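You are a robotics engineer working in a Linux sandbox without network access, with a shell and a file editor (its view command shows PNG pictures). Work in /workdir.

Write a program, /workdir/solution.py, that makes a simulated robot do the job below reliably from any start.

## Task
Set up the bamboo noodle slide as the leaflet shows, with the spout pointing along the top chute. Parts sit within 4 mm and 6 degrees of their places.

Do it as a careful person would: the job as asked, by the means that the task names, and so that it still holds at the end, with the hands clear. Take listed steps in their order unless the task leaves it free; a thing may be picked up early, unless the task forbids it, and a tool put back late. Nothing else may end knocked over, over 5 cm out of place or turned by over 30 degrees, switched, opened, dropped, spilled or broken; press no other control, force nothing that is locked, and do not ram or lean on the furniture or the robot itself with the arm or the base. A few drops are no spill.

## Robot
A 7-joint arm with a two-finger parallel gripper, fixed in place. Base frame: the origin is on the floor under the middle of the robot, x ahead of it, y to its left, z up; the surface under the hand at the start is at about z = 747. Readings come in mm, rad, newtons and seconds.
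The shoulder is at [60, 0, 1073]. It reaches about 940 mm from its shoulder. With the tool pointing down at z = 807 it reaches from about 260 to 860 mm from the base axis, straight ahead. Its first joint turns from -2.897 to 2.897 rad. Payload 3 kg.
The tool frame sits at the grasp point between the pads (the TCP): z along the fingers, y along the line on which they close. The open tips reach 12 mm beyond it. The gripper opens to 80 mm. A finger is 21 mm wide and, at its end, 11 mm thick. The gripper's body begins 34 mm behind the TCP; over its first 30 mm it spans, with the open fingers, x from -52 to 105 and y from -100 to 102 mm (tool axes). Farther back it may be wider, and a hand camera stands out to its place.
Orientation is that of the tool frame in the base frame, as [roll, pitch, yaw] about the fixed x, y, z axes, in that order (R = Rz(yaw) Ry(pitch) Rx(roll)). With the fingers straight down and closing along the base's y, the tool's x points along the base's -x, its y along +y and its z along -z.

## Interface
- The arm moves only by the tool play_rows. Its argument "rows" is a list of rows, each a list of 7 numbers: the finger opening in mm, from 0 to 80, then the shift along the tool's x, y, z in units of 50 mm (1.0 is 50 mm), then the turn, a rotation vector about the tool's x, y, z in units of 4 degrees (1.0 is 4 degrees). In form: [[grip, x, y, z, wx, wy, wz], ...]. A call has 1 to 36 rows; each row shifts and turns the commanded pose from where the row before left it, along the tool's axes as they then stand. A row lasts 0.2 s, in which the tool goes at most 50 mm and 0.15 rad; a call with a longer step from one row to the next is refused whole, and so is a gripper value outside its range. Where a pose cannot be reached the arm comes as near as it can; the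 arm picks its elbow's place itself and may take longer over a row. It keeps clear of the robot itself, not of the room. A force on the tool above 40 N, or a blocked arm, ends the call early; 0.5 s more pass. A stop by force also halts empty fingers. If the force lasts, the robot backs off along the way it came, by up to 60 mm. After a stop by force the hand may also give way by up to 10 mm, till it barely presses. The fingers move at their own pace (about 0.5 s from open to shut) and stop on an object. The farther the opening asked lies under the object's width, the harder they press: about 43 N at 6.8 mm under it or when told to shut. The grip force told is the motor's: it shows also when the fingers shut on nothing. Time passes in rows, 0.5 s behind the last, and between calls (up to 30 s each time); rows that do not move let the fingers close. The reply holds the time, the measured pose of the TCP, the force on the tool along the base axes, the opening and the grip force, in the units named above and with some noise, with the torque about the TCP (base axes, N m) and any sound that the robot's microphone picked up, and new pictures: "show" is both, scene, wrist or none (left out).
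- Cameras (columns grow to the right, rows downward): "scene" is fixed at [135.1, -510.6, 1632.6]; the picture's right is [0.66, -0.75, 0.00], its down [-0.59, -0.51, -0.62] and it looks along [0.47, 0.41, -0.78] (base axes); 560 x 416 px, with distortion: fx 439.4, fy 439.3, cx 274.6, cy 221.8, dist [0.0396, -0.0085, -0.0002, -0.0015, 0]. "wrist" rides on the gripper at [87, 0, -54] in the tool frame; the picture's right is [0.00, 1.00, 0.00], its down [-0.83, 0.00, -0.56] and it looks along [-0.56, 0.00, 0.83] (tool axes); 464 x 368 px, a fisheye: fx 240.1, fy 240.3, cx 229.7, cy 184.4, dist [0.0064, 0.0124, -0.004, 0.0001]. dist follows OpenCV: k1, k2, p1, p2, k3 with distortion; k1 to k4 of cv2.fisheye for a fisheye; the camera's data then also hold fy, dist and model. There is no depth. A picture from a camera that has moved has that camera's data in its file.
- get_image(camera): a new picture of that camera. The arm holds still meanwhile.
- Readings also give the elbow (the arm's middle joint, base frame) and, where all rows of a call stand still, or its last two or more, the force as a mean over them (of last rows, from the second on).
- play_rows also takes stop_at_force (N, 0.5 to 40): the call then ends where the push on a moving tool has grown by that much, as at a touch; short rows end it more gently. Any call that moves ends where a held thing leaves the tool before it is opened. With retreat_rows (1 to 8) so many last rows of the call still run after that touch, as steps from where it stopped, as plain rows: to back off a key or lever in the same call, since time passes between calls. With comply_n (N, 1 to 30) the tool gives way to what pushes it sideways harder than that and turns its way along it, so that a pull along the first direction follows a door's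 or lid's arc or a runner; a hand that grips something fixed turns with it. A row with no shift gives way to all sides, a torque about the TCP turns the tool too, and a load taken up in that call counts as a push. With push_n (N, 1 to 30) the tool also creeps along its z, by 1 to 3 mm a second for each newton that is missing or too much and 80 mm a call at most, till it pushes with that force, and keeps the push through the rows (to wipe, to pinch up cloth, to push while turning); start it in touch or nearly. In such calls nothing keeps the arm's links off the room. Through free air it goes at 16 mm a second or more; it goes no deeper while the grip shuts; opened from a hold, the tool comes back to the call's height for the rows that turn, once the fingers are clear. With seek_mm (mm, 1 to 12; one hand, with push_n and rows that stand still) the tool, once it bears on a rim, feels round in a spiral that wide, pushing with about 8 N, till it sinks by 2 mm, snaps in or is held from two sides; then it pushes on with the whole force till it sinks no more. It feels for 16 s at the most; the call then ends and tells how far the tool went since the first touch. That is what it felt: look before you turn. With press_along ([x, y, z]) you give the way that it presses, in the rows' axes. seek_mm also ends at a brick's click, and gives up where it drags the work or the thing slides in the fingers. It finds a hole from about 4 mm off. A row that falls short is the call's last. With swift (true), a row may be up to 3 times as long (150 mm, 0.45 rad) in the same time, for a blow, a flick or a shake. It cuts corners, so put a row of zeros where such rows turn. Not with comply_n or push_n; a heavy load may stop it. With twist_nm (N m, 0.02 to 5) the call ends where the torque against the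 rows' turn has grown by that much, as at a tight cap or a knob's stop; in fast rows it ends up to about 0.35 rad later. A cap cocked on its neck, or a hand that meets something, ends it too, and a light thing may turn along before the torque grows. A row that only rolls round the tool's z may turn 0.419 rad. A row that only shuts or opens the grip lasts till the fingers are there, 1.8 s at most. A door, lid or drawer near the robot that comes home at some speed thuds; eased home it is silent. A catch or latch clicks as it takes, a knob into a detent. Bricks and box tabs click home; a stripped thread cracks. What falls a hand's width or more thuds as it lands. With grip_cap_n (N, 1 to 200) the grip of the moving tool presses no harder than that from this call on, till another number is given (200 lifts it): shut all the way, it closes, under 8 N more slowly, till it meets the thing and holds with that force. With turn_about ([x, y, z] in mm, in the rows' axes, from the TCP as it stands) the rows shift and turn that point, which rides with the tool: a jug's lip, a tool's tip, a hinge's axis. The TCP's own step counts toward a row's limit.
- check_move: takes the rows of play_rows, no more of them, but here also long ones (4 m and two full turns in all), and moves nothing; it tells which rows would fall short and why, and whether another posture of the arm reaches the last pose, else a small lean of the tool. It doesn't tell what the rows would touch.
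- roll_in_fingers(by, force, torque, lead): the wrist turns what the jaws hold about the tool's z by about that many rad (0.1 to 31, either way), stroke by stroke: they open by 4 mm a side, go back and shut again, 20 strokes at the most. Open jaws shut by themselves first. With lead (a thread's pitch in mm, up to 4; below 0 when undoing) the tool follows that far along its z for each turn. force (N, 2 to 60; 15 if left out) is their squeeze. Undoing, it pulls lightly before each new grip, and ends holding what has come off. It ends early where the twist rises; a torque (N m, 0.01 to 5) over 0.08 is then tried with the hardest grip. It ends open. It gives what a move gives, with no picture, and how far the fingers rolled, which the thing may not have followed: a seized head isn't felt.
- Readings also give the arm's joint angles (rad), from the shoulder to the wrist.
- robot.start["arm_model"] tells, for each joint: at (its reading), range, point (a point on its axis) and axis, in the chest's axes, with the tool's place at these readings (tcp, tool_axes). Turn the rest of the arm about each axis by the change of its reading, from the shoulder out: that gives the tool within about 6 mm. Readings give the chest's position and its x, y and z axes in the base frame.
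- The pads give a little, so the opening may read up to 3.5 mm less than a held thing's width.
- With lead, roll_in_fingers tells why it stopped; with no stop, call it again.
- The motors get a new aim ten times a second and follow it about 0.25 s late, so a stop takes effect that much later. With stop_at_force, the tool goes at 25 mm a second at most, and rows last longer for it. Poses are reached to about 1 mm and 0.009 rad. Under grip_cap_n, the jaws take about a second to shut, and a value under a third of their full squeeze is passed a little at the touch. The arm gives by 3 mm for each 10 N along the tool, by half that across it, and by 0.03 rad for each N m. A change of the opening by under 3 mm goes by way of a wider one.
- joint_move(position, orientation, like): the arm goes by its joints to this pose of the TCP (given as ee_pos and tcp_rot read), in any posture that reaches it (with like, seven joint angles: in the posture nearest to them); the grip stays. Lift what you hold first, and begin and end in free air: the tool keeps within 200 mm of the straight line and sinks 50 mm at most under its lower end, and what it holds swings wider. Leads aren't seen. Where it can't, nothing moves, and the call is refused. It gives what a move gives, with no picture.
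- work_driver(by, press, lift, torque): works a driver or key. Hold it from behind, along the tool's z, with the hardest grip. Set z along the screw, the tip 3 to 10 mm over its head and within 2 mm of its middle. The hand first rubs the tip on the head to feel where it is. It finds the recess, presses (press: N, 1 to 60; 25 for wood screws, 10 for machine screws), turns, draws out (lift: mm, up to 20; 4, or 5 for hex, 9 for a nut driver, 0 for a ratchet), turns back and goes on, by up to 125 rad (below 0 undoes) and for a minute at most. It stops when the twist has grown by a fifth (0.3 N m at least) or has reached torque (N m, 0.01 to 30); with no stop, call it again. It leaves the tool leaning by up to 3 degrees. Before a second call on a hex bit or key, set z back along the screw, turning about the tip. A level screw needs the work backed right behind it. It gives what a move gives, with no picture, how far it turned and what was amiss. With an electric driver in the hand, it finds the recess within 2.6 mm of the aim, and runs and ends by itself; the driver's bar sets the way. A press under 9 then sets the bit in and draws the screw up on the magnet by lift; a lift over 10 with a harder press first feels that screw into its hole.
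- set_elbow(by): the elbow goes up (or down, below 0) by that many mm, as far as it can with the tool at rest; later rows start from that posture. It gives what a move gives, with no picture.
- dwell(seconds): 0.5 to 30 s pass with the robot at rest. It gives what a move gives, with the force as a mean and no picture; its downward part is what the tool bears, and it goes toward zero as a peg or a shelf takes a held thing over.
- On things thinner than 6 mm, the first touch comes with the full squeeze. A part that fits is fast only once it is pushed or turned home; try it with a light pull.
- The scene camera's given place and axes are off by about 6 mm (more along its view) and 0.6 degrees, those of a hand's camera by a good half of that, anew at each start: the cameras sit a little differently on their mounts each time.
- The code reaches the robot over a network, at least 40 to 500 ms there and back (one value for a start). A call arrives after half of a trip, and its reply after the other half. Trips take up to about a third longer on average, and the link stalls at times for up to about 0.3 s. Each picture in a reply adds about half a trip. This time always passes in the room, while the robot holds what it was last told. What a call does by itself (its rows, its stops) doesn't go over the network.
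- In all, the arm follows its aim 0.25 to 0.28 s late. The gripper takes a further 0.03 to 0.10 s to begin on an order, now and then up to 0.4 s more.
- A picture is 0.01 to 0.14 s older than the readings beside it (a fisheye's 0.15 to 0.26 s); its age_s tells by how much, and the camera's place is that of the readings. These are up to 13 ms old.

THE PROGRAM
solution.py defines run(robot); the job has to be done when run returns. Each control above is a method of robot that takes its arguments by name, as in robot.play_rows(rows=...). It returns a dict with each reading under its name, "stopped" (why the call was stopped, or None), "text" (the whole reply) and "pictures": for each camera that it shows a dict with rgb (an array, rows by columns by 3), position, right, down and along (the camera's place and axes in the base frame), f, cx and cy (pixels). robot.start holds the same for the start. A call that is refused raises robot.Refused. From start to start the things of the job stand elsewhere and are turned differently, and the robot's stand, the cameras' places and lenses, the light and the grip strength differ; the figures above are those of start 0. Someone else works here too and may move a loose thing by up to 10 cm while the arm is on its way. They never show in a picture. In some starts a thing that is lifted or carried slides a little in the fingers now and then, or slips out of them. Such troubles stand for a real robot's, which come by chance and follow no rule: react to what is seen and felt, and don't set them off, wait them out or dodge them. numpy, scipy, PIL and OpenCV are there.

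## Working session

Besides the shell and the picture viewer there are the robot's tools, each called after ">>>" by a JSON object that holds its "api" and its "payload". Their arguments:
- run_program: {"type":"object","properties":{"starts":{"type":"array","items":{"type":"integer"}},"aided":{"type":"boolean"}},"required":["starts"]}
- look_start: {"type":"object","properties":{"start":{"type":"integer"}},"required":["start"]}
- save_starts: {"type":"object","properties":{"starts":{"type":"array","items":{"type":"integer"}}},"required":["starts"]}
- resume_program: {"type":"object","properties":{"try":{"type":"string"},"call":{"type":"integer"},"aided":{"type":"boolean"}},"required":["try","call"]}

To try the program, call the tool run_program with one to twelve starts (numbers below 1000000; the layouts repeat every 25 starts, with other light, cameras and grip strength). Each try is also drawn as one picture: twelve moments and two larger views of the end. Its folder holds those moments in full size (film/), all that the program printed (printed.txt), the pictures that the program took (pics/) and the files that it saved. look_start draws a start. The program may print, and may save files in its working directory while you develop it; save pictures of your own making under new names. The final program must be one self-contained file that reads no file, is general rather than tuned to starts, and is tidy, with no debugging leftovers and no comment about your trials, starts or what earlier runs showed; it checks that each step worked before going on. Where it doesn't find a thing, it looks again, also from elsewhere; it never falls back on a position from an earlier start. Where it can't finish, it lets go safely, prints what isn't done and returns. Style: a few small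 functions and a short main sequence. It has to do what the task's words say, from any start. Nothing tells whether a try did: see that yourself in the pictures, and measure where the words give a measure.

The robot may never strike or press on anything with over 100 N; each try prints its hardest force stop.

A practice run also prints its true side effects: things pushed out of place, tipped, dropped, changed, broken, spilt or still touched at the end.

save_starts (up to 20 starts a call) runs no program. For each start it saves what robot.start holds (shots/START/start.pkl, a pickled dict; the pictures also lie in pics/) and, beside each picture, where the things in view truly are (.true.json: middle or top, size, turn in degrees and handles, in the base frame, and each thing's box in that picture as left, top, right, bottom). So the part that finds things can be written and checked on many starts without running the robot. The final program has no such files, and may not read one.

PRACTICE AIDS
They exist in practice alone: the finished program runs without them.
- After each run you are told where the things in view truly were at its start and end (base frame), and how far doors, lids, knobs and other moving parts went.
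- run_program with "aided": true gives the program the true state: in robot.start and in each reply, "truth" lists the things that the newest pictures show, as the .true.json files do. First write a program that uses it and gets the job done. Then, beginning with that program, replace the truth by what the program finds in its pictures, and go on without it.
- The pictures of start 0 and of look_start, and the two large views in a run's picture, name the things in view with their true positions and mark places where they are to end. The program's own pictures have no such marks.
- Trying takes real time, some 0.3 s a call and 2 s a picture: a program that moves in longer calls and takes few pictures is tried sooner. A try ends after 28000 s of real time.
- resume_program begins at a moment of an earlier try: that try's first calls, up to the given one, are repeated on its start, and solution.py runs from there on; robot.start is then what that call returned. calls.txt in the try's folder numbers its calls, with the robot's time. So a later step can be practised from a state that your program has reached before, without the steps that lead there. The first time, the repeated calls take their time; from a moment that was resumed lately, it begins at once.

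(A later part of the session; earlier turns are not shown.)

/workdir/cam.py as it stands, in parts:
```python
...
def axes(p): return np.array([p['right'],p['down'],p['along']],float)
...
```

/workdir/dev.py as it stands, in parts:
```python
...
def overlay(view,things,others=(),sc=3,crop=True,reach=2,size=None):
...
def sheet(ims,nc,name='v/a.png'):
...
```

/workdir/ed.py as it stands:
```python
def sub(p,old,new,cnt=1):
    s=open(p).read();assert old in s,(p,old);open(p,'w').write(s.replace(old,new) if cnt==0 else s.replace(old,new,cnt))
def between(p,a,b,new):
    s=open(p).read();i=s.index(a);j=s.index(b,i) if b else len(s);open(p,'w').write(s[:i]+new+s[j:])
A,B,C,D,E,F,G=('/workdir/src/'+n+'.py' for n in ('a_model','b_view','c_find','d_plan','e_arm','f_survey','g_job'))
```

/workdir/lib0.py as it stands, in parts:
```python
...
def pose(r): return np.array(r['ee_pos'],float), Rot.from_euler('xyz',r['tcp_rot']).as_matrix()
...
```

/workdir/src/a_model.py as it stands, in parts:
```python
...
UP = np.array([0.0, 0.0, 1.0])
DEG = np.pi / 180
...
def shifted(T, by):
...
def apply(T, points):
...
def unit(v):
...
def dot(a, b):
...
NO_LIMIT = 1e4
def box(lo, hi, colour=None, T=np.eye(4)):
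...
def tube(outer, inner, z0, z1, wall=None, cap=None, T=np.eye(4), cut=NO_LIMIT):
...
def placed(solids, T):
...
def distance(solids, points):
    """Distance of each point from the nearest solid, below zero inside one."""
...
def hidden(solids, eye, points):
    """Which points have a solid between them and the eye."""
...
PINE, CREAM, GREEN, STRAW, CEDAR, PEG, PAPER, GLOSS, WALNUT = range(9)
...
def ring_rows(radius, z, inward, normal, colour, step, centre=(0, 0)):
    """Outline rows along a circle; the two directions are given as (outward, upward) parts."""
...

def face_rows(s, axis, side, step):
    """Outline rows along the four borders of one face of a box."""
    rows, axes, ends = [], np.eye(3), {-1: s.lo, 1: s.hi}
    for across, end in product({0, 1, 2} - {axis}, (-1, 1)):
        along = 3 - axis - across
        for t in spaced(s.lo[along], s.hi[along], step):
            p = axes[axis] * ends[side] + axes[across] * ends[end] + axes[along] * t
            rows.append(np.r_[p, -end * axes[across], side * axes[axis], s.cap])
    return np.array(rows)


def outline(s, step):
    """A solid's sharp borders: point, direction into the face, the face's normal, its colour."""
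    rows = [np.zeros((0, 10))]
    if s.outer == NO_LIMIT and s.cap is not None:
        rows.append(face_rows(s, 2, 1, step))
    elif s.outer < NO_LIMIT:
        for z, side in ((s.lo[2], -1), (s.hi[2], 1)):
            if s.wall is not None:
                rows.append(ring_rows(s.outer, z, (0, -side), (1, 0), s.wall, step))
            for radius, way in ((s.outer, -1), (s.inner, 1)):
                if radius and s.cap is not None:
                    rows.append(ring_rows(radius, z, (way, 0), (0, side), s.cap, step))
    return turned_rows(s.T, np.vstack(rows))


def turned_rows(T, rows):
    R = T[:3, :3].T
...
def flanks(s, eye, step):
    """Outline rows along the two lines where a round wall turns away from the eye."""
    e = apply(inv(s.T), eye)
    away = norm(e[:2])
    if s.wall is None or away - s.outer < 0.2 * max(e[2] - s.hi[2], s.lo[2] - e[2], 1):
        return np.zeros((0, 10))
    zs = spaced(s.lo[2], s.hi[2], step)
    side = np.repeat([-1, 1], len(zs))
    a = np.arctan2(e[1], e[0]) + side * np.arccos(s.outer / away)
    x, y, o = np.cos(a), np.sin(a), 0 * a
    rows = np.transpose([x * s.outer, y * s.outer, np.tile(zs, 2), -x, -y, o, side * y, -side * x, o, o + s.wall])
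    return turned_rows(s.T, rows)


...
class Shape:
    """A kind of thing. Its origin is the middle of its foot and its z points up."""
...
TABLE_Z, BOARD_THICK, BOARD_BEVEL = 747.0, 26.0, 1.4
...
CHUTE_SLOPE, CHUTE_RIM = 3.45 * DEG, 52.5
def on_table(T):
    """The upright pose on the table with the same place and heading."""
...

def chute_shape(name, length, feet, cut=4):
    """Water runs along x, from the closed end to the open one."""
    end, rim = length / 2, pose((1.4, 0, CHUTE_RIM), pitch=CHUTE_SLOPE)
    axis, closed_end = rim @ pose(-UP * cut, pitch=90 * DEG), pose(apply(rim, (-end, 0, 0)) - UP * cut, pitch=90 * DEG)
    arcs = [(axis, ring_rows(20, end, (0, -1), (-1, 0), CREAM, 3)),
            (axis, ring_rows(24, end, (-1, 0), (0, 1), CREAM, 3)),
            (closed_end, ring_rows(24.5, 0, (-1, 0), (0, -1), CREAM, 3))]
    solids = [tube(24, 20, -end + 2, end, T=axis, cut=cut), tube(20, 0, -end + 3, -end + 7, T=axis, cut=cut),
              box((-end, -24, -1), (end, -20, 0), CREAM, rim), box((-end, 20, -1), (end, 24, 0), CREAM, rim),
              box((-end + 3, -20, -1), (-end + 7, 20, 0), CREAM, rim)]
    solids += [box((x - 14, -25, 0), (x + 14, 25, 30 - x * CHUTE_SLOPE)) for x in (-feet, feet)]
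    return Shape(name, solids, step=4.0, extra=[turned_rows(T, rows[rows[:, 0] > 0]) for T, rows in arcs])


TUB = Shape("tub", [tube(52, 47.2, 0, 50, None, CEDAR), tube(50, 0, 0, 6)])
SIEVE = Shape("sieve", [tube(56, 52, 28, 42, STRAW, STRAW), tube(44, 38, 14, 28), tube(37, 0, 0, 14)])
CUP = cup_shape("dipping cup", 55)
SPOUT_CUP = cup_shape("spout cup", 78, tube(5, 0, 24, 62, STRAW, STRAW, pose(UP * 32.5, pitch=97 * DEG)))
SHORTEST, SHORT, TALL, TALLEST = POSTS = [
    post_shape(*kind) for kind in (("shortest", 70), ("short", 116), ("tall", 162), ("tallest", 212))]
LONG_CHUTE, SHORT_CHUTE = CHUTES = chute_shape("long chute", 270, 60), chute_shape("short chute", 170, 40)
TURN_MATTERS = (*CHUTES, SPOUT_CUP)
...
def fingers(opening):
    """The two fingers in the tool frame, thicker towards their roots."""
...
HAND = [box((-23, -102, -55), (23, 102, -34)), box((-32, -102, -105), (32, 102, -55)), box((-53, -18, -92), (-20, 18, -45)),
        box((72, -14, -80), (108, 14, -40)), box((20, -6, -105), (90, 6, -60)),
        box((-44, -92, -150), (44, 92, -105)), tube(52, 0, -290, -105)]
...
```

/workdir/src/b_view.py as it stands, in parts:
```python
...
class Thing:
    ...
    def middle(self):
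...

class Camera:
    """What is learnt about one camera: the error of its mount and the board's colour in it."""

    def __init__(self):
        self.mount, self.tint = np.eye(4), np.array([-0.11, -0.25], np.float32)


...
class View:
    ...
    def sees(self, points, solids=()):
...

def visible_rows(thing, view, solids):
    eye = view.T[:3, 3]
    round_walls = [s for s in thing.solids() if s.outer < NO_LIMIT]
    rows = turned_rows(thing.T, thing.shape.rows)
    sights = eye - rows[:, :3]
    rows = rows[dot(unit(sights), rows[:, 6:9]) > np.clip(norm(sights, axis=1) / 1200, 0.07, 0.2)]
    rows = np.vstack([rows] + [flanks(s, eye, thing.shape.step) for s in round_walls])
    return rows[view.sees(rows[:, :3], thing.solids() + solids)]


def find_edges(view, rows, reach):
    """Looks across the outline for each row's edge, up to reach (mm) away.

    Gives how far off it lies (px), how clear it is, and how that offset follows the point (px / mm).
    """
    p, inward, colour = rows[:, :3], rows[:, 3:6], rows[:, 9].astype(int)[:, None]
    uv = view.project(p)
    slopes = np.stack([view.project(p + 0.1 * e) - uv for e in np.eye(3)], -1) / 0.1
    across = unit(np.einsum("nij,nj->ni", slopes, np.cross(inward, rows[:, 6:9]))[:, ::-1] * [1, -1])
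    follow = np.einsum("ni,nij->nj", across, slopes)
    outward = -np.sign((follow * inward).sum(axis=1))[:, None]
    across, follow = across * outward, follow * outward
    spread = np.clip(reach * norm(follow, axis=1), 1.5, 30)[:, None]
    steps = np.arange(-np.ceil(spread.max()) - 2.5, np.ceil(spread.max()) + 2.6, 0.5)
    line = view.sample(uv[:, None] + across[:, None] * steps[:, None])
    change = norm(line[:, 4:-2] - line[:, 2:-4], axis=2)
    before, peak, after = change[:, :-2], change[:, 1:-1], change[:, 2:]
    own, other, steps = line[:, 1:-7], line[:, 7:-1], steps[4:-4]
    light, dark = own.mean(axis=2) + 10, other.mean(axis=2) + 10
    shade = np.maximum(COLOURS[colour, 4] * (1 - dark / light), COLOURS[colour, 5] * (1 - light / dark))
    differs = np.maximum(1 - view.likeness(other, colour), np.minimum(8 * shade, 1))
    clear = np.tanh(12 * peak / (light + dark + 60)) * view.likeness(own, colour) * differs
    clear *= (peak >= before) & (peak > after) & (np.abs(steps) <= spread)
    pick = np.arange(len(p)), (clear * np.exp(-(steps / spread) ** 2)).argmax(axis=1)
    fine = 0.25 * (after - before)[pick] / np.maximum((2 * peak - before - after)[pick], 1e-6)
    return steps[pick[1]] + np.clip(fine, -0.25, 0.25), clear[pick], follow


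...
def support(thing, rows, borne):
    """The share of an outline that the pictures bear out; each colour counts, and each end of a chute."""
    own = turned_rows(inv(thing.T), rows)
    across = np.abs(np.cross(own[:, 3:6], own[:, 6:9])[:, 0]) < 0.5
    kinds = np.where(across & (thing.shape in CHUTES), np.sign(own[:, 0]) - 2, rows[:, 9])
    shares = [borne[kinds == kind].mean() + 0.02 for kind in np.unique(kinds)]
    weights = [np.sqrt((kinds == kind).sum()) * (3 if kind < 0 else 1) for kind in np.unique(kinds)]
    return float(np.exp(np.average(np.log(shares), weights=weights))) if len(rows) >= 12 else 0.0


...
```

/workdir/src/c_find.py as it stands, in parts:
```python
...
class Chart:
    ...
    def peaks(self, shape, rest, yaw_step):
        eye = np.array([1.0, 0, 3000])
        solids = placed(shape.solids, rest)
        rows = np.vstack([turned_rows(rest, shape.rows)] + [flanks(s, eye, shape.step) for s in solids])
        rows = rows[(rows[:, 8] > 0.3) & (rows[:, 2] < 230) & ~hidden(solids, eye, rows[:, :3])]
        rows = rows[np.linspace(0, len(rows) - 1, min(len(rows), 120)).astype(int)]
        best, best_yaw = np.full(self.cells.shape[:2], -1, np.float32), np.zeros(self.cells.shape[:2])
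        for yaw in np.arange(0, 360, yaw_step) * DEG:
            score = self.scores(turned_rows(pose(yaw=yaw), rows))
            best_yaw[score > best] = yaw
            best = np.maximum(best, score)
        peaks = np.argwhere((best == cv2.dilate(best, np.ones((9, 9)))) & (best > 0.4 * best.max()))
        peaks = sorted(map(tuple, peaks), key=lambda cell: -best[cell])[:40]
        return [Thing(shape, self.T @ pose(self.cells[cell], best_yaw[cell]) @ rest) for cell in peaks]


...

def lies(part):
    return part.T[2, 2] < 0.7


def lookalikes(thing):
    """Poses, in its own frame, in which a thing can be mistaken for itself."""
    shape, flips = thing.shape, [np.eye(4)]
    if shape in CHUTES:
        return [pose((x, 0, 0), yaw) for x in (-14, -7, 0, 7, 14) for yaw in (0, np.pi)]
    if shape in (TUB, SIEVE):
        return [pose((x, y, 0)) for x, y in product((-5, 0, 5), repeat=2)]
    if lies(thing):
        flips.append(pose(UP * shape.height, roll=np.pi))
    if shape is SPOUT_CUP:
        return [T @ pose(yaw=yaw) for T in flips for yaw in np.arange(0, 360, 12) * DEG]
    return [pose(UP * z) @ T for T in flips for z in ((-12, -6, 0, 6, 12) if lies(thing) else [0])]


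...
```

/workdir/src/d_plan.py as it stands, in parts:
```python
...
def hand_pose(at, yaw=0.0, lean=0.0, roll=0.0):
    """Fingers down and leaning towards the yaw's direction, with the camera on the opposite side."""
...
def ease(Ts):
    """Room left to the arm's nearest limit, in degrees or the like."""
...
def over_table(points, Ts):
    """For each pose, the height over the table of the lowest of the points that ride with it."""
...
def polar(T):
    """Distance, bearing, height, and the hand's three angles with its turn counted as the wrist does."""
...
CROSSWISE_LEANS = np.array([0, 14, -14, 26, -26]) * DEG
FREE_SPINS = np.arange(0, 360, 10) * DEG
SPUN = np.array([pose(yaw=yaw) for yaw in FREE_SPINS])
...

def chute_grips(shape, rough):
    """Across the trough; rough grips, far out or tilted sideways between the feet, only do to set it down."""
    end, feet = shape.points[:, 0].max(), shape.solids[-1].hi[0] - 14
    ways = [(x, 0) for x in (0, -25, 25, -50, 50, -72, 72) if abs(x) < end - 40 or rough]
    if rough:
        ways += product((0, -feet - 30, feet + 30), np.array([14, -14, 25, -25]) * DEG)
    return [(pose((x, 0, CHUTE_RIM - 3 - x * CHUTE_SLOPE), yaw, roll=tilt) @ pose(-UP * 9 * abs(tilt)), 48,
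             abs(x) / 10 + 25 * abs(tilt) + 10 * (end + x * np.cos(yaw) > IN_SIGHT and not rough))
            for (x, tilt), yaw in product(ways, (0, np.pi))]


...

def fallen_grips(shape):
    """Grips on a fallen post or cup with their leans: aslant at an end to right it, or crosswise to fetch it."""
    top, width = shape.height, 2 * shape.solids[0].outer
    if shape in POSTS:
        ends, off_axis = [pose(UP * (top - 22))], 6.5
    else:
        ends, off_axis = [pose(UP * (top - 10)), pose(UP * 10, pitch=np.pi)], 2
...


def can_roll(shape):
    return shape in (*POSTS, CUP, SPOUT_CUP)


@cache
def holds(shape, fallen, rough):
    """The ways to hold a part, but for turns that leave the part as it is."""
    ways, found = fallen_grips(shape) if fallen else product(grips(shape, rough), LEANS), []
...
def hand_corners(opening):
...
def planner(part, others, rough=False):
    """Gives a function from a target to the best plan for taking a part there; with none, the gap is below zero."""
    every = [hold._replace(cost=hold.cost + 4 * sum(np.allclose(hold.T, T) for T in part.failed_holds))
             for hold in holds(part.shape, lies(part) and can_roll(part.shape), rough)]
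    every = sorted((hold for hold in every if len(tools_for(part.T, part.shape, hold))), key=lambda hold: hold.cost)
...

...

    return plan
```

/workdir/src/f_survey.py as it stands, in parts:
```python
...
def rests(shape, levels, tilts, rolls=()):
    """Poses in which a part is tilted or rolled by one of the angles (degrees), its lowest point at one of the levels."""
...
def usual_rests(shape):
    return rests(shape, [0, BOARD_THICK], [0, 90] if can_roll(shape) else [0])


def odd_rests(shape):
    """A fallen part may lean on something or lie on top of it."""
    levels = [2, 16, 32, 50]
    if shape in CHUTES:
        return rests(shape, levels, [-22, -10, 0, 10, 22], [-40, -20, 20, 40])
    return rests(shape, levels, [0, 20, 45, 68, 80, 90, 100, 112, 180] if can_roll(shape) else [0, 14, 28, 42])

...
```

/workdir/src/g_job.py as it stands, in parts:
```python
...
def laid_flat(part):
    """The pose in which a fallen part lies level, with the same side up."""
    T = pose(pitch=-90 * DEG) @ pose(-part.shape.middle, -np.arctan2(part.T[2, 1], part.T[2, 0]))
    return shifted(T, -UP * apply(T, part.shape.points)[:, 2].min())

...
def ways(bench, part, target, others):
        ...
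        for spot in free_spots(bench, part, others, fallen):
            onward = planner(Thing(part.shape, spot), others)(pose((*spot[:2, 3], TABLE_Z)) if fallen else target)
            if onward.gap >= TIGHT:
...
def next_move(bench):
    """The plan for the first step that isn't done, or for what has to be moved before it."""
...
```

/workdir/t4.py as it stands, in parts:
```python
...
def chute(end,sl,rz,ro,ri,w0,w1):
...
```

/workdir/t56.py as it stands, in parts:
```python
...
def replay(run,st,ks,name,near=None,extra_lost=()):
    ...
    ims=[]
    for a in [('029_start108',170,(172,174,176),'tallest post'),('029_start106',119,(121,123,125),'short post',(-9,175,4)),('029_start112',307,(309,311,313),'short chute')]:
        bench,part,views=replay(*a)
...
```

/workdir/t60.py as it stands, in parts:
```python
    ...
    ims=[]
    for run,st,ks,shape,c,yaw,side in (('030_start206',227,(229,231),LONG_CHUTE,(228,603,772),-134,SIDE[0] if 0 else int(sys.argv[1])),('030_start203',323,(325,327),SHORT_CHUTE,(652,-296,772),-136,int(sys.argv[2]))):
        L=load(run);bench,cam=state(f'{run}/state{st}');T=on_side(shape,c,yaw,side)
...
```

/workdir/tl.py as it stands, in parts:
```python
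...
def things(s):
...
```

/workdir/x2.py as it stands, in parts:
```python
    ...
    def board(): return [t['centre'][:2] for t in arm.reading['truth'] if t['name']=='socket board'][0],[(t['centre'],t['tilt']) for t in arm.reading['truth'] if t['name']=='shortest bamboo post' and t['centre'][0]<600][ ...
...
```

View /workdir/v/a.png

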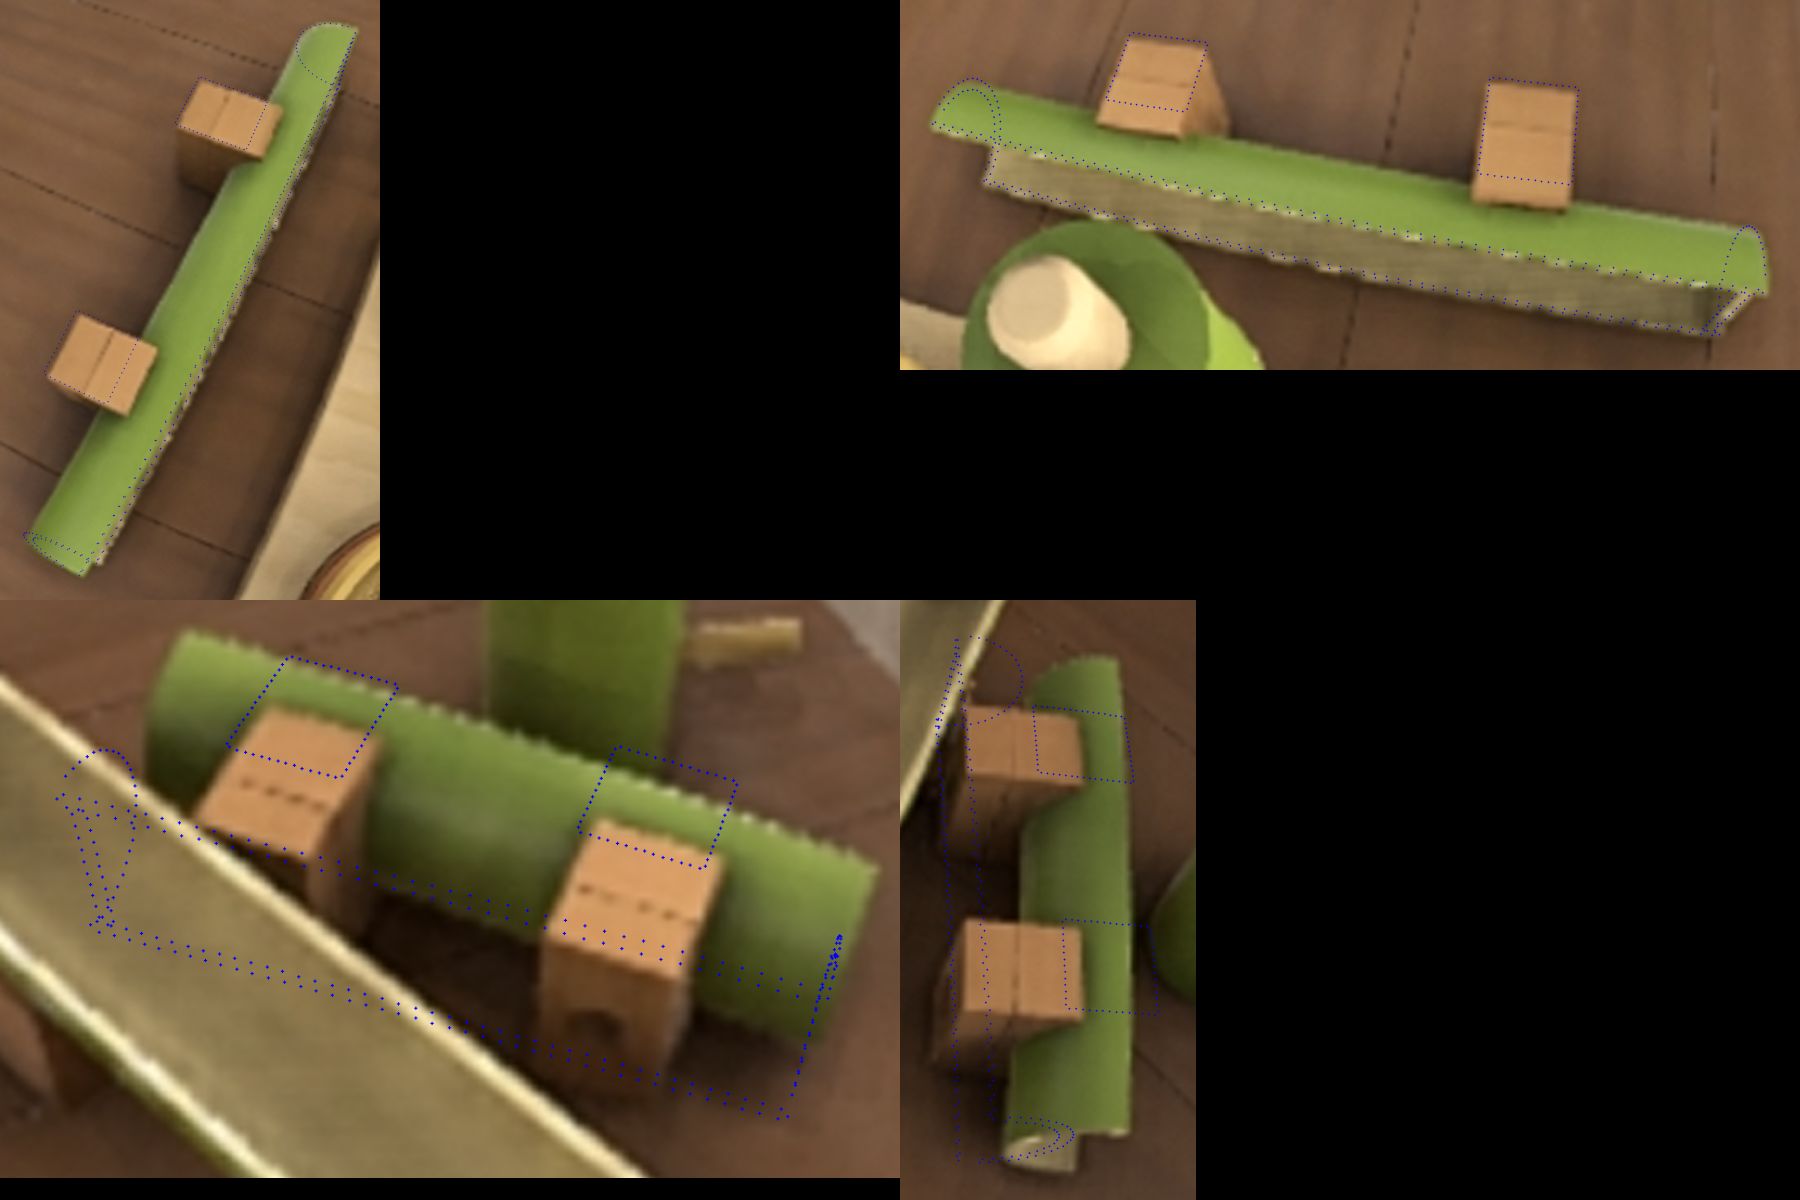

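```bash
cd /workdir; cat > e2.py <<'EOF'
from ed import *
# model
sub(A,"""    return turned_rows(s.T, np.vstack(rows))


def turned_rows""","""    return kept_rows(s, np.vstack(rows))


def kept_rows(s, rows):
    \"\"\"Those of a solid's own rows that its cut leaves, in the frame that it stands in.\"\"\"
    return turned_rows(s.T, rows[rows[:, 0] >= s.lo[0] - 1e-6])


def turned_rows""")
sub(A,"""o + s.wall])
    return turned_rows(s.T, rows)""","""o + s.wall])
    return kept_rows(s, rows)""")
between(A,'def chute_shape(','TUB = Shape(','''def chute_shape(name, length, feet, cut=4):
    """Water runs along x, from the closed end to the open one."""
    end, rim = length / 2, pose((1.4, 0, CHUTE_RIM), pitch=CHUTE_SLOPE)
    axis, closed_end = rim @ pose(-UP * cut, pitch=90 * DEG), pose(apply(rim, (-end, 0, 0)) - UP * cut, pitch=90 * DEG)
    arcs = [(axis, ring_rows(20, end, (0, -1), (-1, 0), CREAM, 3)),
            (axis, ring_rows(24, end, (-1, 0), (0, 1), CREAM, 3)),
            (closed_end, ring_rows(24.5, 0, (-1, 0), (0, -1), CREAM, 3))]
    extra = [turned_rows(T, rows[rows[:, 0] > 0]) for T, rows in arcs]
    walls = np.vstack([face_rows(box((-end, -24, -1), (end, 24, 0)), 1, side, GREEN, 4) for side in (-1, 1)])
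    extra.append(turned_rows(rim, walls[walls[:, 5] < 0]))
    blocks = [box((x - 14, -25, 0), (x + 14, 25, 38 - x * CHUTE_SLOPE)) for x in (-feet, feet)]
    extra += [face_rows(block, *face, CEDAR, 4) for block in blocks for face in ((1, -1), (1, 1), (2, -1))]
    solids = [tube(24, 20, -end + 2, end, GREEN, T=axis, cut=cut), tube(20, 0, -end + 3, -end + 7, T=axis, cut=cut),
              box((-end, -24, -1), (end, -20, 0), CREAM, rim), box((-end, 20, -1), (end, 24, 0), CREAM, rim),
              box((-end + 3, -20, -1), (-end + 7, 20, 0), CREAM, rim)]
    return Shape(name, solids + blocks, step=4.0, extra=extra)


''')
sub(A,"def face_rows(s, axis, side, step):","def face_rows(s, axis, side, colour, step):")
sub(A,"side * axes[axis], s.cap])","side * axes[axis], colour])")
sub(A,"face_rows(s, 2, 1, step)","face_rows(s, 2, 1, s.cap, step)")
# view
between(B,'def visible_rows(','def find_edges(','''def rows_of(thing, eye):
    """A thing's outline as it faces the eye. A standing chute shades its lower parts, so only its rim counts."""
    rows = turned_rows(thing.T, thing.shape.rows)
    sights = eye - rows[:, :3]
    rows = rows[dot(unit(sights), rows[:, 6:9]) > np.clip(norm(sights, axis=1) / 1200, 0.07, 0.2)]
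    rows = np.vstack([rows] + [flanks(s, eye, thing.shape.step) for s in thing.solids() if s.outer < NO_LIMIT])
    return rows[rows[:, 9] == CREAM] if thing.shape in CHUTES and not lies(thing) else rows


def visible_rows(thing, view, solids):
    rows = rows_of(thing, view.T[:3, 3])
    return rows[view.sees(rows[:, :3], thing.solids() + solids)]


''')
sub(B,'''class Camera:''','''def lies(part):
    return part.T[2, 2] < 0.7


class Camera:''')
sub(C,'''def lies(part):
    return part.T[2, 2] < 0.7


''','')
sub(B,"across & (thing.shape in CHUTES),","across & (thing.shape in CHUTES) & (rows[:, 9] != CEDAR),")
sub(C,"""        eye = np.array([1.0, 0, 3000])
        solids = placed(shape.solids, rest)
        rows = np.vstack([turned_rows(rest, shape.rows)] + [flanks(s, eye, shape.step) for s in solids])
        rows = rows[(rows[:, 8] > 0.3) & (rows[:, 2] < 230) & ~hidden(solids, eye, rows[:, :3])]
""","""        eye, thing = np.array([1.0, 0, 3000]), Thing(shape, rest)
        rows = rows_of(thing, eye)
        rows = rows[(rows[:, 8] > 0.3) & (rows[:, 2] < 230) & ~hidden(thing.solids(), eye, rows[:, :3])]
""")
sub(C,"""    if shape in CHUTES:
        return [pose((x, 0, 0), yaw)""","""    if shape in CHUTES:
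        return [pose((x, 0, 0), yaw)""")
# plan
sub(D,'''def fallen_grips(shape):
    """Grips on a fallen post or cup with their leans: aslant at an end to right it, or crosswise to fetch it."""
''','''def foot_grips(shape):
    """Grips on a fallen chute: on a foot from all round, to roll it over, or from foot to rim, to fetch it."""
    for x, side, yaw in product(feet_of(shape), (-1, 1), (0, np.pi)):
        for (y, z, cost), slant in product(((16, 16, 0), (20, 19, 1), (12, 9, 2)), FOOT_SLANTS):
            yield (pose((x, side * y, z), roll=-side * slant) @ pose(yaw=yaw + 90 * DEG), 28, cost), 0
        width = CHUTE_RIM - x * CHUTE_SLOPE
        for lean in CROSSWISE_LEANS:
            yield (pose((x, side * 19, width / 2), roll=-side * 90 * DEG) @ pose(yaw=yaw), width, 4), lean


def fallen_grips(shape):
    """Grips on a fallen part with their leans: aslant at an end to right it, or crosswise to fetch it."""
    if shape in CHUTES:
        return foot_grips(shape)
''')
sub(D,'''def chute_grips(''','''def feet_of(chute):
    return [(block.lo[0] + block.hi[0]) / 2 for block in chute.solids[-2:]]


def chute_grips(''')
sub(D,"shape.solids[-1].hi[0] - 14","max(feet_of(shape))")
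sub(D,"FREE_SPINS = ","FOOT_SLANTS = np.array([40, 45, 50, 54, 66, 78, 90, 105, 126, 135, 144, 162, 180]) * DEG\nFREE_SPINS = ")
sub(D,'''def can_roll(shape):
    return shape in (*POSTS, CUP, SPOUT_CUP)
''','''def can_roll(shape):
    return shape in (*POSTS, CUP, SPOUT_CUP)


def has_fallen(part):
    return lies(part) and part.shape not in (TUB, SIEVE)
''')
sub(D,"lies(part) and can_roll(part.shape), rough)","has_fallen(part), rough)")
sub(G,"lies(part) and can_roll(part.shape)","has_fallen(part)")
sub(G,"(pose((*spot[:2, 3], TABLE_Z)) if fallen else target)","(on_table(spot) if fallen else target)")
sub(G,"""    T = pose(pitch=-90 * DEG) @ pose(-part.shape.middle, -np.arctan2(part.T[2, 1], part.T[2, 0]))
""","""    if part.shape in CHUTES:
        T = pose(roll=np.copysign(90 * DEG, part.T[2, 1])) @ pose(-part.shape.middle)
    else:
        T = pose(pitch=-90 * DEG) @ pose(-part.shape.middle, -np.arctan2(part.T[2, 1], part.T[2, 0]))
""")
sub(F,"""    return rests(shape, [0, BOARD_THICK], [0, 90] if can_roll(shape) else [0])""",
"""    return rests(shape, [0, BOARD_THICK], [0, 90] if can_roll(shape) else [0], [-90, 90] if shape in CHUTES else [])""")
sub(F,"""    levels = [2, 16, 32, 50]
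    if shape in CHUTES:
        return rests(shape, levels, [-22, -10, 0, 10, 22], [-40, -20, 20, 40])
    return rests(shape, levels, [0, 20,""","""    if shape in CHUTES:
        return rests(shape, [4, 22, 42, 62], [-22, -10, 0, 10, 22], [-120, -90, -60, -28, 28, 60, 90, 120, 180])
    return rests(shape, [2, 16, 32, 50], [0, 20,""")
EOF
cp -r src src_030b; python e2.py; cat > t61.py <<'EOF'
from t56 import *
ims=[]
for a in [('030_start206',227,(229,231),'long chute',(-288,88,239)),('030_start203',323,(325,327),'short chute'),('030_start205',221,(223,225),'long chute',(-347,60,241)),('030_start206',263,(265,267),'short chute')][int(sys.argv[1]):int(sys.argv[2])]:
    bench,part,views=replay(*a)
    print(np.degrees(Rotation.from_matrix(part.T[:3,:3]).as_euler('xyz')),part.middle())
    ims+=[overlay(v,[part],bench.things(),size=(460,400)) for v in views]
    if not bench.lost:
      try:
        t=time.time();m=next_move(bench);print('next',m.part.shape.name,m.gap,np.degrees(polar(m.pick)[3:]),np.degrees(polar(m.place)[3:]),apply(inv(bench.board.T),m.target[:3,3]),m.target[2,2],time.time()-t)
      except Defeat as e: print(e)
sheet(ims,4,f'v/c{sys.argv[1]}.png')
EOF
python - <<'EOF'
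from dev import *
for s in CHUTES:
    H=holds(s,True,True);print(len(H),len(s.rows))
    for h in H:
        if h.T[0,3]>0 and h.T[1,3]>0 and h.opening-h.width>15 and s is LONG_CHUTE: print(h.T[1:3,3],round(np.degrees(np.arctan2(-h.T[1,2],-h.T[2,2]))),'cam',h.T[1:3,0].round(1),round(distance(fingers(h.opening),apply(inv(h.T),s.points)).min(),1),end=' | ') if abs(h.T[2,2])>.3 and h.T[2,2]<0 else 0
EOF
export OMP_NUM_THREADS=1; (python t61.py 0 2 > o1.txt 2>&1 &  python t61.py 2 4 > o2.txt 2>&1; wait); echo; cat o1.txt o2.txt; python -c "
import cv2,numpy as np;cv2.imwrite('/workdir/v/a.png',np.vstack([cv2.imread(f'/workdir/v/c{i}.png') for i in (0,2)]))"
```

```text
220 758
208 602

030_start206 long chute True [-303.73   57.48   24.4 ] tilt 90.6 lost [] 5.2 s
0.733074326481858 699
[ -90.62    0.21 -133.83] [229.21 603.02 771.07]
next long chute 29.693763003643294 [ 67.25 -14.38  -0.22] [ 88.23 -15.     0.  ] [-423.55  -59.09   25.  ] 2.220446049250313e-16 19.90723991394043
030_start203 short chute True [441.5   54.31  25.1 ] tilt 90.3 lost [] 3.4 s
0.7340430233833729 392
[ -90.32    0.22 -136.3 ] [ 651.31 -297.59  771.94]
next long chute 25.65614783637181 [ 38.89 -23.24 -15.27] [128.83 -23.24 -15.27] [-440.  120.    0.] 1.0 28.29680037498474
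030_start205 long chute True [-423.62   79.66   23.06] tilt 72.4 lost ['short chute'] 5.2 s
0.8311389911035891 925
[ -72.36   -0.03 -179.57] [ -6.31 731.69 779.25]
030_start206 short chute False [ 42.56  66.66 243.03] tilt 0.2 lost ['short chute', 'long chute'] 3.7 s
0.3523742984557555 40
[   0.09   -0.23 -137.8 ] [ 456.7   383.05 1018.84]
```

View /workdir/v/a.png

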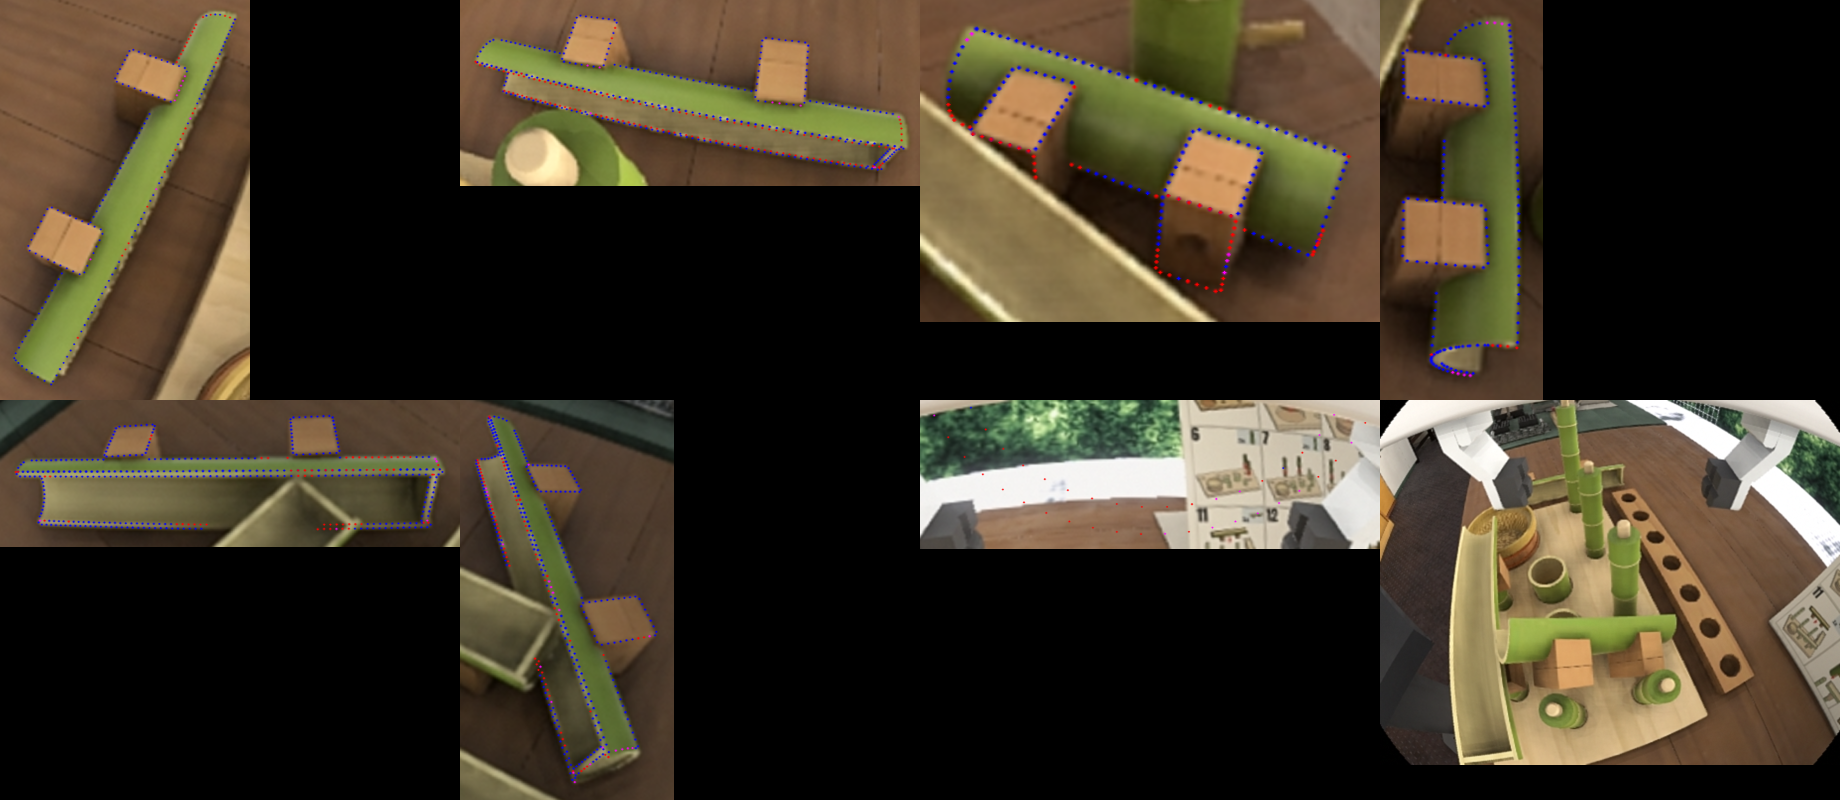

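```bash
cd /workdir; python - <<'EOF'
from dev import *
s=LONG_CHUTE
for x in (60,-60):
 for (y,z) in ((16,16),(20,19),(20,15),(18,13),(22,17),(12,9)):
  out=[]
  for slant in (36,40,45,50,54,60,66,78,90,105,126,135,144,162,180):
    r=[]
    for yaw in (0,np.pi):
        T=pose((x,y,z),roll=-slant*DEG)@pose(yaw=yaw+90*DEG)@hand_pose((0,0,0));own=apply(inv(T),s.points)
        r.append(distance(HAND,own).min())
    f=distance(fingers(50),own).min()
    out.append(f'{slant}:{f:.0f}/{r[0]:.0f},{r[1]:.0f}')
  print(x,y,z,' '.join(out))
T=pose((60,20,19),roll=-45*DEG)@pose(yaw=90*DEG)@hand_pose((0,0,0));print(T)
EOF
```

```text
60 16 16 36:-5/-2,-2 40:-4/-1,-1 45:-4/1,1 50:-4/3,3 54:-3/6,6 60:-3/10,10 66:-3/14,14 78:-4/20,20 90:-4/25,25 105:-4/21,21 126:-4/17,17 135:-4/16,16 144:-4/16,16 162:-4/16,16 180:-4/18,18
60 20 19 36:-4/3,3 40:-4/4,4 45:-3/6,6 50:-3/8,8 54:-3/10,10 60:-4/14,14 66:-4/18,18 78:-3/24,24 90:-3/29,29 105:-3/24,24 126:-3/19,19 135:-4/17,17 144:-4/16,16 162:-3/14,14 180:-3/15,15
60 20 15 36:-2/-1,-1 40:-1/1,1 45:-1/4,4 50:-1/7,7 54:-0/10,10 60:-0/14,14 66:-1/18,18 78:-2/24,24 90:-2/29,29 105:-3/25,25 126:-3/21,21 135:-2/20,20 144:-2/19,19 162:-3/18,18 180:-3/19,19
60 18 13 36:-2/-3,-3 40:-1/-1,-1 45:-1/2,2 50:-0/5,5 54:-0/8,8 60:0/12,12 66:0/16,16 78:-1/22,22 90:-2/27,27 105:-3/24,24 126:-3/21,21 135:-2/20,20 144:-1/19,19 162:-2/19,19 180:-3/21,21
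60 22 17 36:-1/2,2 40:-1/4,4 45:-1/6,6 50:-1/9,9 54:-1/12,12 60:-1/16,16 66:-2/20,20 78:-2/26,26 90:-3/31,31 105:-3/27,27 126:-3/22,22 135:-2/20,20 144:-2/18,18 162:-3/17,17 180:-3/17,17
60 12 9 36:-4/-8,-8 40:-4/-5,-5 45:-2/-3,-3 50:-1/-1,-1 54:-0/2,2 60:1/6,6 66:1/10,10 78:1/16,16 90:-0/21,21 105:-2/19,19 126:-1/18,18 135:-2/18,18 144:-1/19,19 162:0/21,21 180:-1/25,25
-60 16 16 36:-2/-5,-5 40:-1/-3,-3 45:1/-0,-0 50:2/3,3 54:2/6,6 60:3/10,10 66:3/14,14 78:2/20,20 90:0/25,25 105:-0/21,21 126:-0/17,17 135:-0/16,16 144:1/16,16 162:1/16,16 180:0/18,18
-60 20 19 36:-0/-2,-2 40:1/0,0 45:2/4,4 50:2/7,7 54:2/10,10 60:2/14,14 66:2/18,18 78:1/24,24 90:-1/29,29 105:-0/24,24 126:-1/19,19 135:0/17,17 144:1/16,16 162:-0/14,14 180:-1/15,15
-60 20 15 36:2/-2,-2 40:3/0,0 45:4/4,4 50:5/7,7 54:6/10,10 60:6/14,14 66:6/18,18 78:4/24,24 90:3/29,29 105:1/25,25 126:2/21,21 135:3/20,20 144:4/19,19 162:4/18,18 180:1/19,19
-60 18 13 36:2/-3,-3 40:3/-1,-1 45:4/2,2 50:5/5,5 54:6/8,8 60:6/12,12 66:6/16,16 78:5/21,21 90:3/27,27 105:2/24,24 126:3/21,21 135:3/20,20 144:4/19,19 162:5/19,19 180:3/21,21
-60 22 17 36:2/-0,-0 40:3/2,2 45:4/6,6 50:5/9,9 54:5/12,12 60:5/16,16 66:5/20,20 78:3/26,26 90:1/31,31 105:1/27,27 126:2/22,22 135:3/20,20 144:4/18,18 162:2/17,17 180:1/17,17
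-60 12 9 36:-1/-8,-8 40:0/-5,-5 45:3/-3,-3 50:4/-0,-0 54:5/2,2 60:7/6,6 66:8/9,9 78:8/16,16 90:6/21,21 105:5/19,19 126:4/18,18 135:3/18,18 144:5/19,19 162:7/21,21 180:5/25,25
[[-0.   -1.    0.   60.  ]
 [-0.71  0.   -0.71 20.  ]
 [ 0.71 -0.   -0.71 19.  ]
 [ 0.    0.    0.    1.  ]]
```

```bash
cd /workdir; cat > e2.py <<'EOF'
from ed import *
sub(D,"""        for (y, z, cost), slant in product(((16, 16, 0), (20, 19, 1), (12, 9, 2)), FOOT_SLANTS):
            yield (pose((x, side * y, z), roll=-side * slant) @ pose(yaw=yaw + 90 * DEG), 28, cost), 0
""","""        for y, z, slant in FOOT_PINCHES:
            yield (pose((x, side * y, z), roll=-side * slant * DEG) @ pose(yaw=yaw + 90 * DEG), 28, abs(slant - 90) / 20), 0
""")
sub(D,"FOOT_SLANTS = np.array([40, 45, 50, 54, 66, 78, 90, 105, 126, 135, 144, 162, 180]) * DEG\n",
"""# Where a chute's foot can be pinched clear of the trough (y, z), and the hand's slant from above (degrees).
FOOT_PINCHES = [(23.5, 18, 48), (23.5, 18, 51), (21, 11, 66), (20, 10, 78), (19, 9, 90), (19, 8, 105),
                (20, 7, 128), (20, 7, 136), (19, 6, 144), (12, 5, 162), (5, 5, 180)]
""")
EOF
python e2.py; python - <<'EOF'
from dev import *
for s in CHUTES:
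    H=holds(s,True,True);print(len(H),len(s.rows))
    for h in H:
        if h.T[1,3]>0 and h.opening-h.width>15 and h.T[2,0]>=-0.01: print(h.T[:3,3].round(),round(np.degrees(np.arctan2(-h.T[1,2],-h.T[2,2]))),round(distance(fingers(h.opening),apply(inv(h.T),s.points)).min(),1),round(distance(HAND,apply(inv(h.T),s.points)).min()),end=' | ')
    print()
    far=Thing(CUP,pose((0,-900,747)))
    for r in (450,550,650,750):
      out=[]
      for yaw in range(0,360,30):
        p=Thing(s,pose((r,0,747),yaw*DEG)@rests(s,[0],[],[90])[0]);m=planner(p,[far],True)(on_table(p.T));out.append(round(m.gap))
      print(r,out)
EOF
```

```text
224 758
[-60.  24.  18.] 48 5.0 9 | [-60.  24.  18.] 51 5.1 11 | [-60.  21.  11.] 66 9.6 18 | [-60.  20.  10.] 78 8.7 24 | [-60.  19.   9.] 90 7.2 28 | [-60.  19.   8.] 105 7.1 26 | [-60.  20.   7.] 128 8.7 26 | [-60.  20.   7.] 136 9.3 25 | [-60.  19.   6.] 144 10.8 26 | [-60.  12.   5.] 162 10.5 25 | [-60.   5.   5.] 180 8.9 29 | [-60.  19.  28.] 90 10.3 28 | [-60.  19.  28.] 90 10.2 21 | [-60.  19.  28.] 90 10.3 22 | [-60.  19.  28.] 90 10.2 11 | [-60.  19.  28.] 90 10.2 13 | [-60.   5.   5.] 180 8.9 29 | [-60.  19.  28.] 90 10.3 28 | [-60.  19.  28.] 90 10.3 7 | [-60.  19.  28.] 90 10.2 22 | [-60.  19.  28.] 90 10.2 14 | [60. 21. 11.] 66 3.2 19 | [60. 20. 10.] 78 1.9 24 | [60. 19.  9.] 90 1.7 28 | [60. 20.  7.] 128 2.5 26 | [60. 20.  7.] 136 3.8 25 | [60. 19.  6.] 144 5.0 26 | [60. 12.  5.] 162 3.9 25 | [60.  5.  5.] 180 1.9 29 | [60. 19. 24.] 90 10.5 28 | [60. 19. 24.] 90 10.2 7 | [60. 19. 24.] 90 10.5 23 | [60. 19. 24.] 90 10.3 12 | [60.  5.  5.] 180 1.9 29 | [60. 19. 24.] 90 10.5 28 | [60. 19. 24.] 90 10.5 17 | [60. 19. 24.] 90 10.2 23 | [60. 19. 24.] 90 10.3 7 | [60. 19. 24.] 90 10.1 13 | 
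450 [5, -99, -99, -99, -99, -99, -99, -99, -99, -99, -99, -99]
550 [5, -99, -99, -99, -99, -99, -99, -99, -99, -99, -99, -99]
650 [5, -99, -99, -99, -99, -99, -99, -99, -99, -99, -99, -99]
750 [5, -99, -99, -99, -99, -99, -99, -99, -99, -99, -99, -99]
232 602
[-40.  24.  18.] 48 4.1 9 | [-40.  24.  18.] 51 4.1 11 | [-40.  21.  11.] 66 8.5 19 | [-40.  20.  10.] 78 7.5 23 | [-40.  19.   9.] 90 6.0 28 | [-40.  19.   8.] 105 5.8 26 | [-40.  20.   7.] 128 7.6 26 | [-40.  20.   7.] 136 8.2 25 | [-40.  19.   6.] 144 9.8 26 | [-40.  12.   5.] 162 9.4 25 | [-40.   5.   5.] 180 7.7 29 | [-40.  19.  27.] 90 10.3 28 | [-40.  19.  27.] 90 10.3 22 | [-40.  19.  27.] 90 10.3 22 | [-40.  19.  27.] 90 10.1 15 | [-40.  19.  27.] 90 10.3 11 | [-40.   5.   5.] 180 7.7 29 | [-40.  19.  27.] 90 10.3 28 | [-40.  19.  27.] 90 10.3 8 | [-40.  19.  27.] 90 10.3 22 | [-40.  19.  27.] 90 10.1 15 | [40. 21. 11.] 66 4.2 19 | [40. 20. 10.] 78 2.9 23 | [40. 19.  9.] 90 2.1 28 | [40. 19.  8.] 105 1.4 26 | [40. 20.  7.] 128 3.4 26 | [40. 20.  7.] 136 4.6 25 | [40. 19.  6.] 144 5.9 26 | [40. 12.  5.] 162 4.8 25 | [40.  5.  5.] 180 3.0 29 | [40. 19. 25.] 90 10.4 28 | [40. 19. 25.] 90 10.4 11 | [40. 19. 25.] 90 10.4 23 | [40. 19. 25.] 90 10.4 16 | [40.  5.  5.] 180 3.0 29 | [40. 19. 25.] 90 10.4 28 | [40. 19. 25.] 90 10.4 23 | [40. 19. 25.] 90 10.4 23 | [40. 19. 25.] 90 10.4 16 | [40. 19. 25.] 90 10.0 11 | 
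450 [5, -99, -99, -99, -99, -99, -99, -99, -99, -99, -99, -99]
550 [5, -99, -99, -99, -99, -99, -99, -99, -99, -99, -99, -99]
650 [5, -99, -99, -99, -99, -99, -99, -99, -99, -99, -99, -99]
750 [5, -99, -99, -99, -99, -99, -99, -99, -99, -99, -99, -99]
```

```bash
cd /workdir; cat > t62.py <<'EOF'
from dev import *
s=LONG_CHUTE
for side in (1,-1):
 for (y,z,slant,tilt) in ((23.5,18,49,0),(21,13,58,18)):
  print('side',side,slant,tilt)
  for cam in (0,np.pi):
    H=pose((-60,side*y,z),roll=-side*slant*DEG)@pose(yaw=cam+90*DEG)@hand_pose((0,0,0))
    for r in (450,600,750):
      out=[]
      for yaw in range(0,360,30):
        T=pose((r,0,747),yaw*DEG)@rests(s,[0],[],[90*side])[0];U=pose((r,0,747),yaw*DEG)@rests(s,[0],[],[tilt*side])[0]
        a,b=T@H,U@H;out.append(f'{min(ease(a),ease(shifted(a,UP*60))):3.0f}/{min(ease(b),ease(shifted(b,UP*60))):3.0f}')
      print(r,' '.join(out),'table',over_table(hand_corners(50),np.array([a,b])).round())
EOF
python t62.py
```

```text
side 1 49 0
450  20/ 21  45/-18  33/-68  18/-90   3/-42 -11/ -5 -22/ 22 -20/ 40 -34/ 56 -85/ 71 -63/ 64 -17/ 46 table [8. 2.]
600  24/ 22  45/-12  38/-58  19/-91  -2/-35 -19/  1 -15/ 24  -8/ 40 -17/ 54 -11/ 63 -37/ 61  -5/ 44 table [8. 2.]
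750  29/ 25  45/ -1   9/-38 -56/-40 -65/-17 -23/ 11   0/ 24  11/-90   8/-158 -86/-160 -11/-89  10/ 39 table [8. 2.]
450  20/ -5  45/-18  64/-68  71/-90  56/-42  41/ -5  23/ 22  -1/ 40 -34/ 40 -85/ 27 -63/ 13 -17/  2 table [ 33. -37.]
600  24/-16  45/-19  62/-58  72/-91  56/-35  43/  1  28/ 24  10/ 40 -17/ 47 -11/ 27 -37/  7  -5/ -7 table [ 33. -37.]
750  29/-19  45/-16   9/-38 -56/-40 -65/-17 -23/ 11  33/ 24  22/-90   8/-158 -86/-160 -11/-89  10/-20 table [ 33. -37.]
side 1 58 18
450  20/ 23  46/-15  34/-65  18/-87   1/-35 -15/  1 -21/ 26 -13/ 43 -18/ 57 -10/ 71 -34/ 65 -11/ 48 table [23. 11.]
600  30/ 27  48/ -4  38/-44  18/-64  -2/-21 -21/ 10  -9/ 30   4/ 45   4/ 58 -102/ 72 -12/ 63   7/ 47 table [23. 11.]
750  37/ 31  50/ 10  44/-17   5/-86 -13/  3 -13/ 22   4/ 35  21/-57  32/-113  13/-109  21/-41  24/ 47 table [23. 11.]
450  20/-11  46/-19  64/-65  71/-87  57/-35  43/  1  28/ 26   8/ 43 -18/ 41 -10/ 27 -34/ 13 -11/ -1 table [ 30. -12.]
600  30/-21  48/-21  64/-44  72/-64  59/-21  47/ 10  35/ 30  22/ 45   4/ 46 -102/ 27 -12/  8   7/ -9 table [ 30. -12.]
750  37/-14  50/ -5  63/-17   5/-86 -13/  3  11/ 22  41/ 35  35/-57  32/-113  13/-109  -5/-41  24/-19 table [ 30. -12.]
side -1 49 0
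450  20/ 21 -17/ 41 -63/ 32 -85/ 19 -34/  5  -1/ -7  23/-14  41/-16  56/-42  71/-90  64/-68  45/-18 table [ 33. -37.]
600  24/ 22  -5/ 44 -37/ 38 -11/ 18 -17/ -2  10/-17  28/-22  43/-21  56/-35  72/-91  62/-58  45/-12 table [ 33. -37.]
750  29/ 25  10/ 39 -11/-89 -86/-160   8/-158  22/-90  33/ -3 -23/ -2 -65/-17 -56/-40   9/-38  45/ -1 table [ 33. -37.]
450 -16/ 21 -18/ 46 -63/ 64 -85/ 71 -34/ 56  -1/ 40  23/ 22  41/ -5  41/-42  27/-90  12/-68  -3/-18 table [8. 2.]
600 -20/ 22 -19/ 44 -37/ 61 -11/ 63 -17/ 54  10/ 40  28/ 24  43/  1  47/-35  27/-91   7/-58 -10/-12 table [8. 2.]
750 -13/ 25  -1/ 39 -11/-89 -86/-160   8/-158  22/-90  33/ 24 -23/ 11 -65/-17 -56/-40  -1/-38 -19/ -1 table [8. 2.]
side -1 58 18
450  20/ 23 -11/ 43 -34/ 32 -10/ 19 -18/  4   8/ -9  28/-19  43/-19  57/-35  71/-87  64/-65  46/-15 table [ 30. -12.]
600  30/ 27   7/ 47 -12/ 37 -102/ 19   4/ -2  22/-18  35/-17  47/-11  59/-21  72/-64  64/-44  48/ -4 table [ 30. -12.]
750  37/ 31  24/ 47  21/-41  -1/-109  -2/-113  22/-57  40/ -1  11/  7 -13/  3   5/-86  63/-17  50/ 10 table [ 30. -12.]
450 -21/ 23 -21/ 48 -34/ 65 -10/ 71 -18/ 57   8/ 43  28/ 26  43/  1  43/-35  28/-87  11/-65  -6/-15 table [23. 11.]
600 -19/ 27  -5/ 47 -12/ 63 -102/ 72   4/ 58  22/ 45  35/ 30  47/ 10  47/-21  27/-64   7/-44 -13/ -4 table [23. 11.]
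750  -7/ 31  13/ 47  21/-41  13/-109  32/-113  35/-57  41/ 35  11/ 22 -13/  3   5/-86   2/-17 -20/ 10 table [23. 11.]
```

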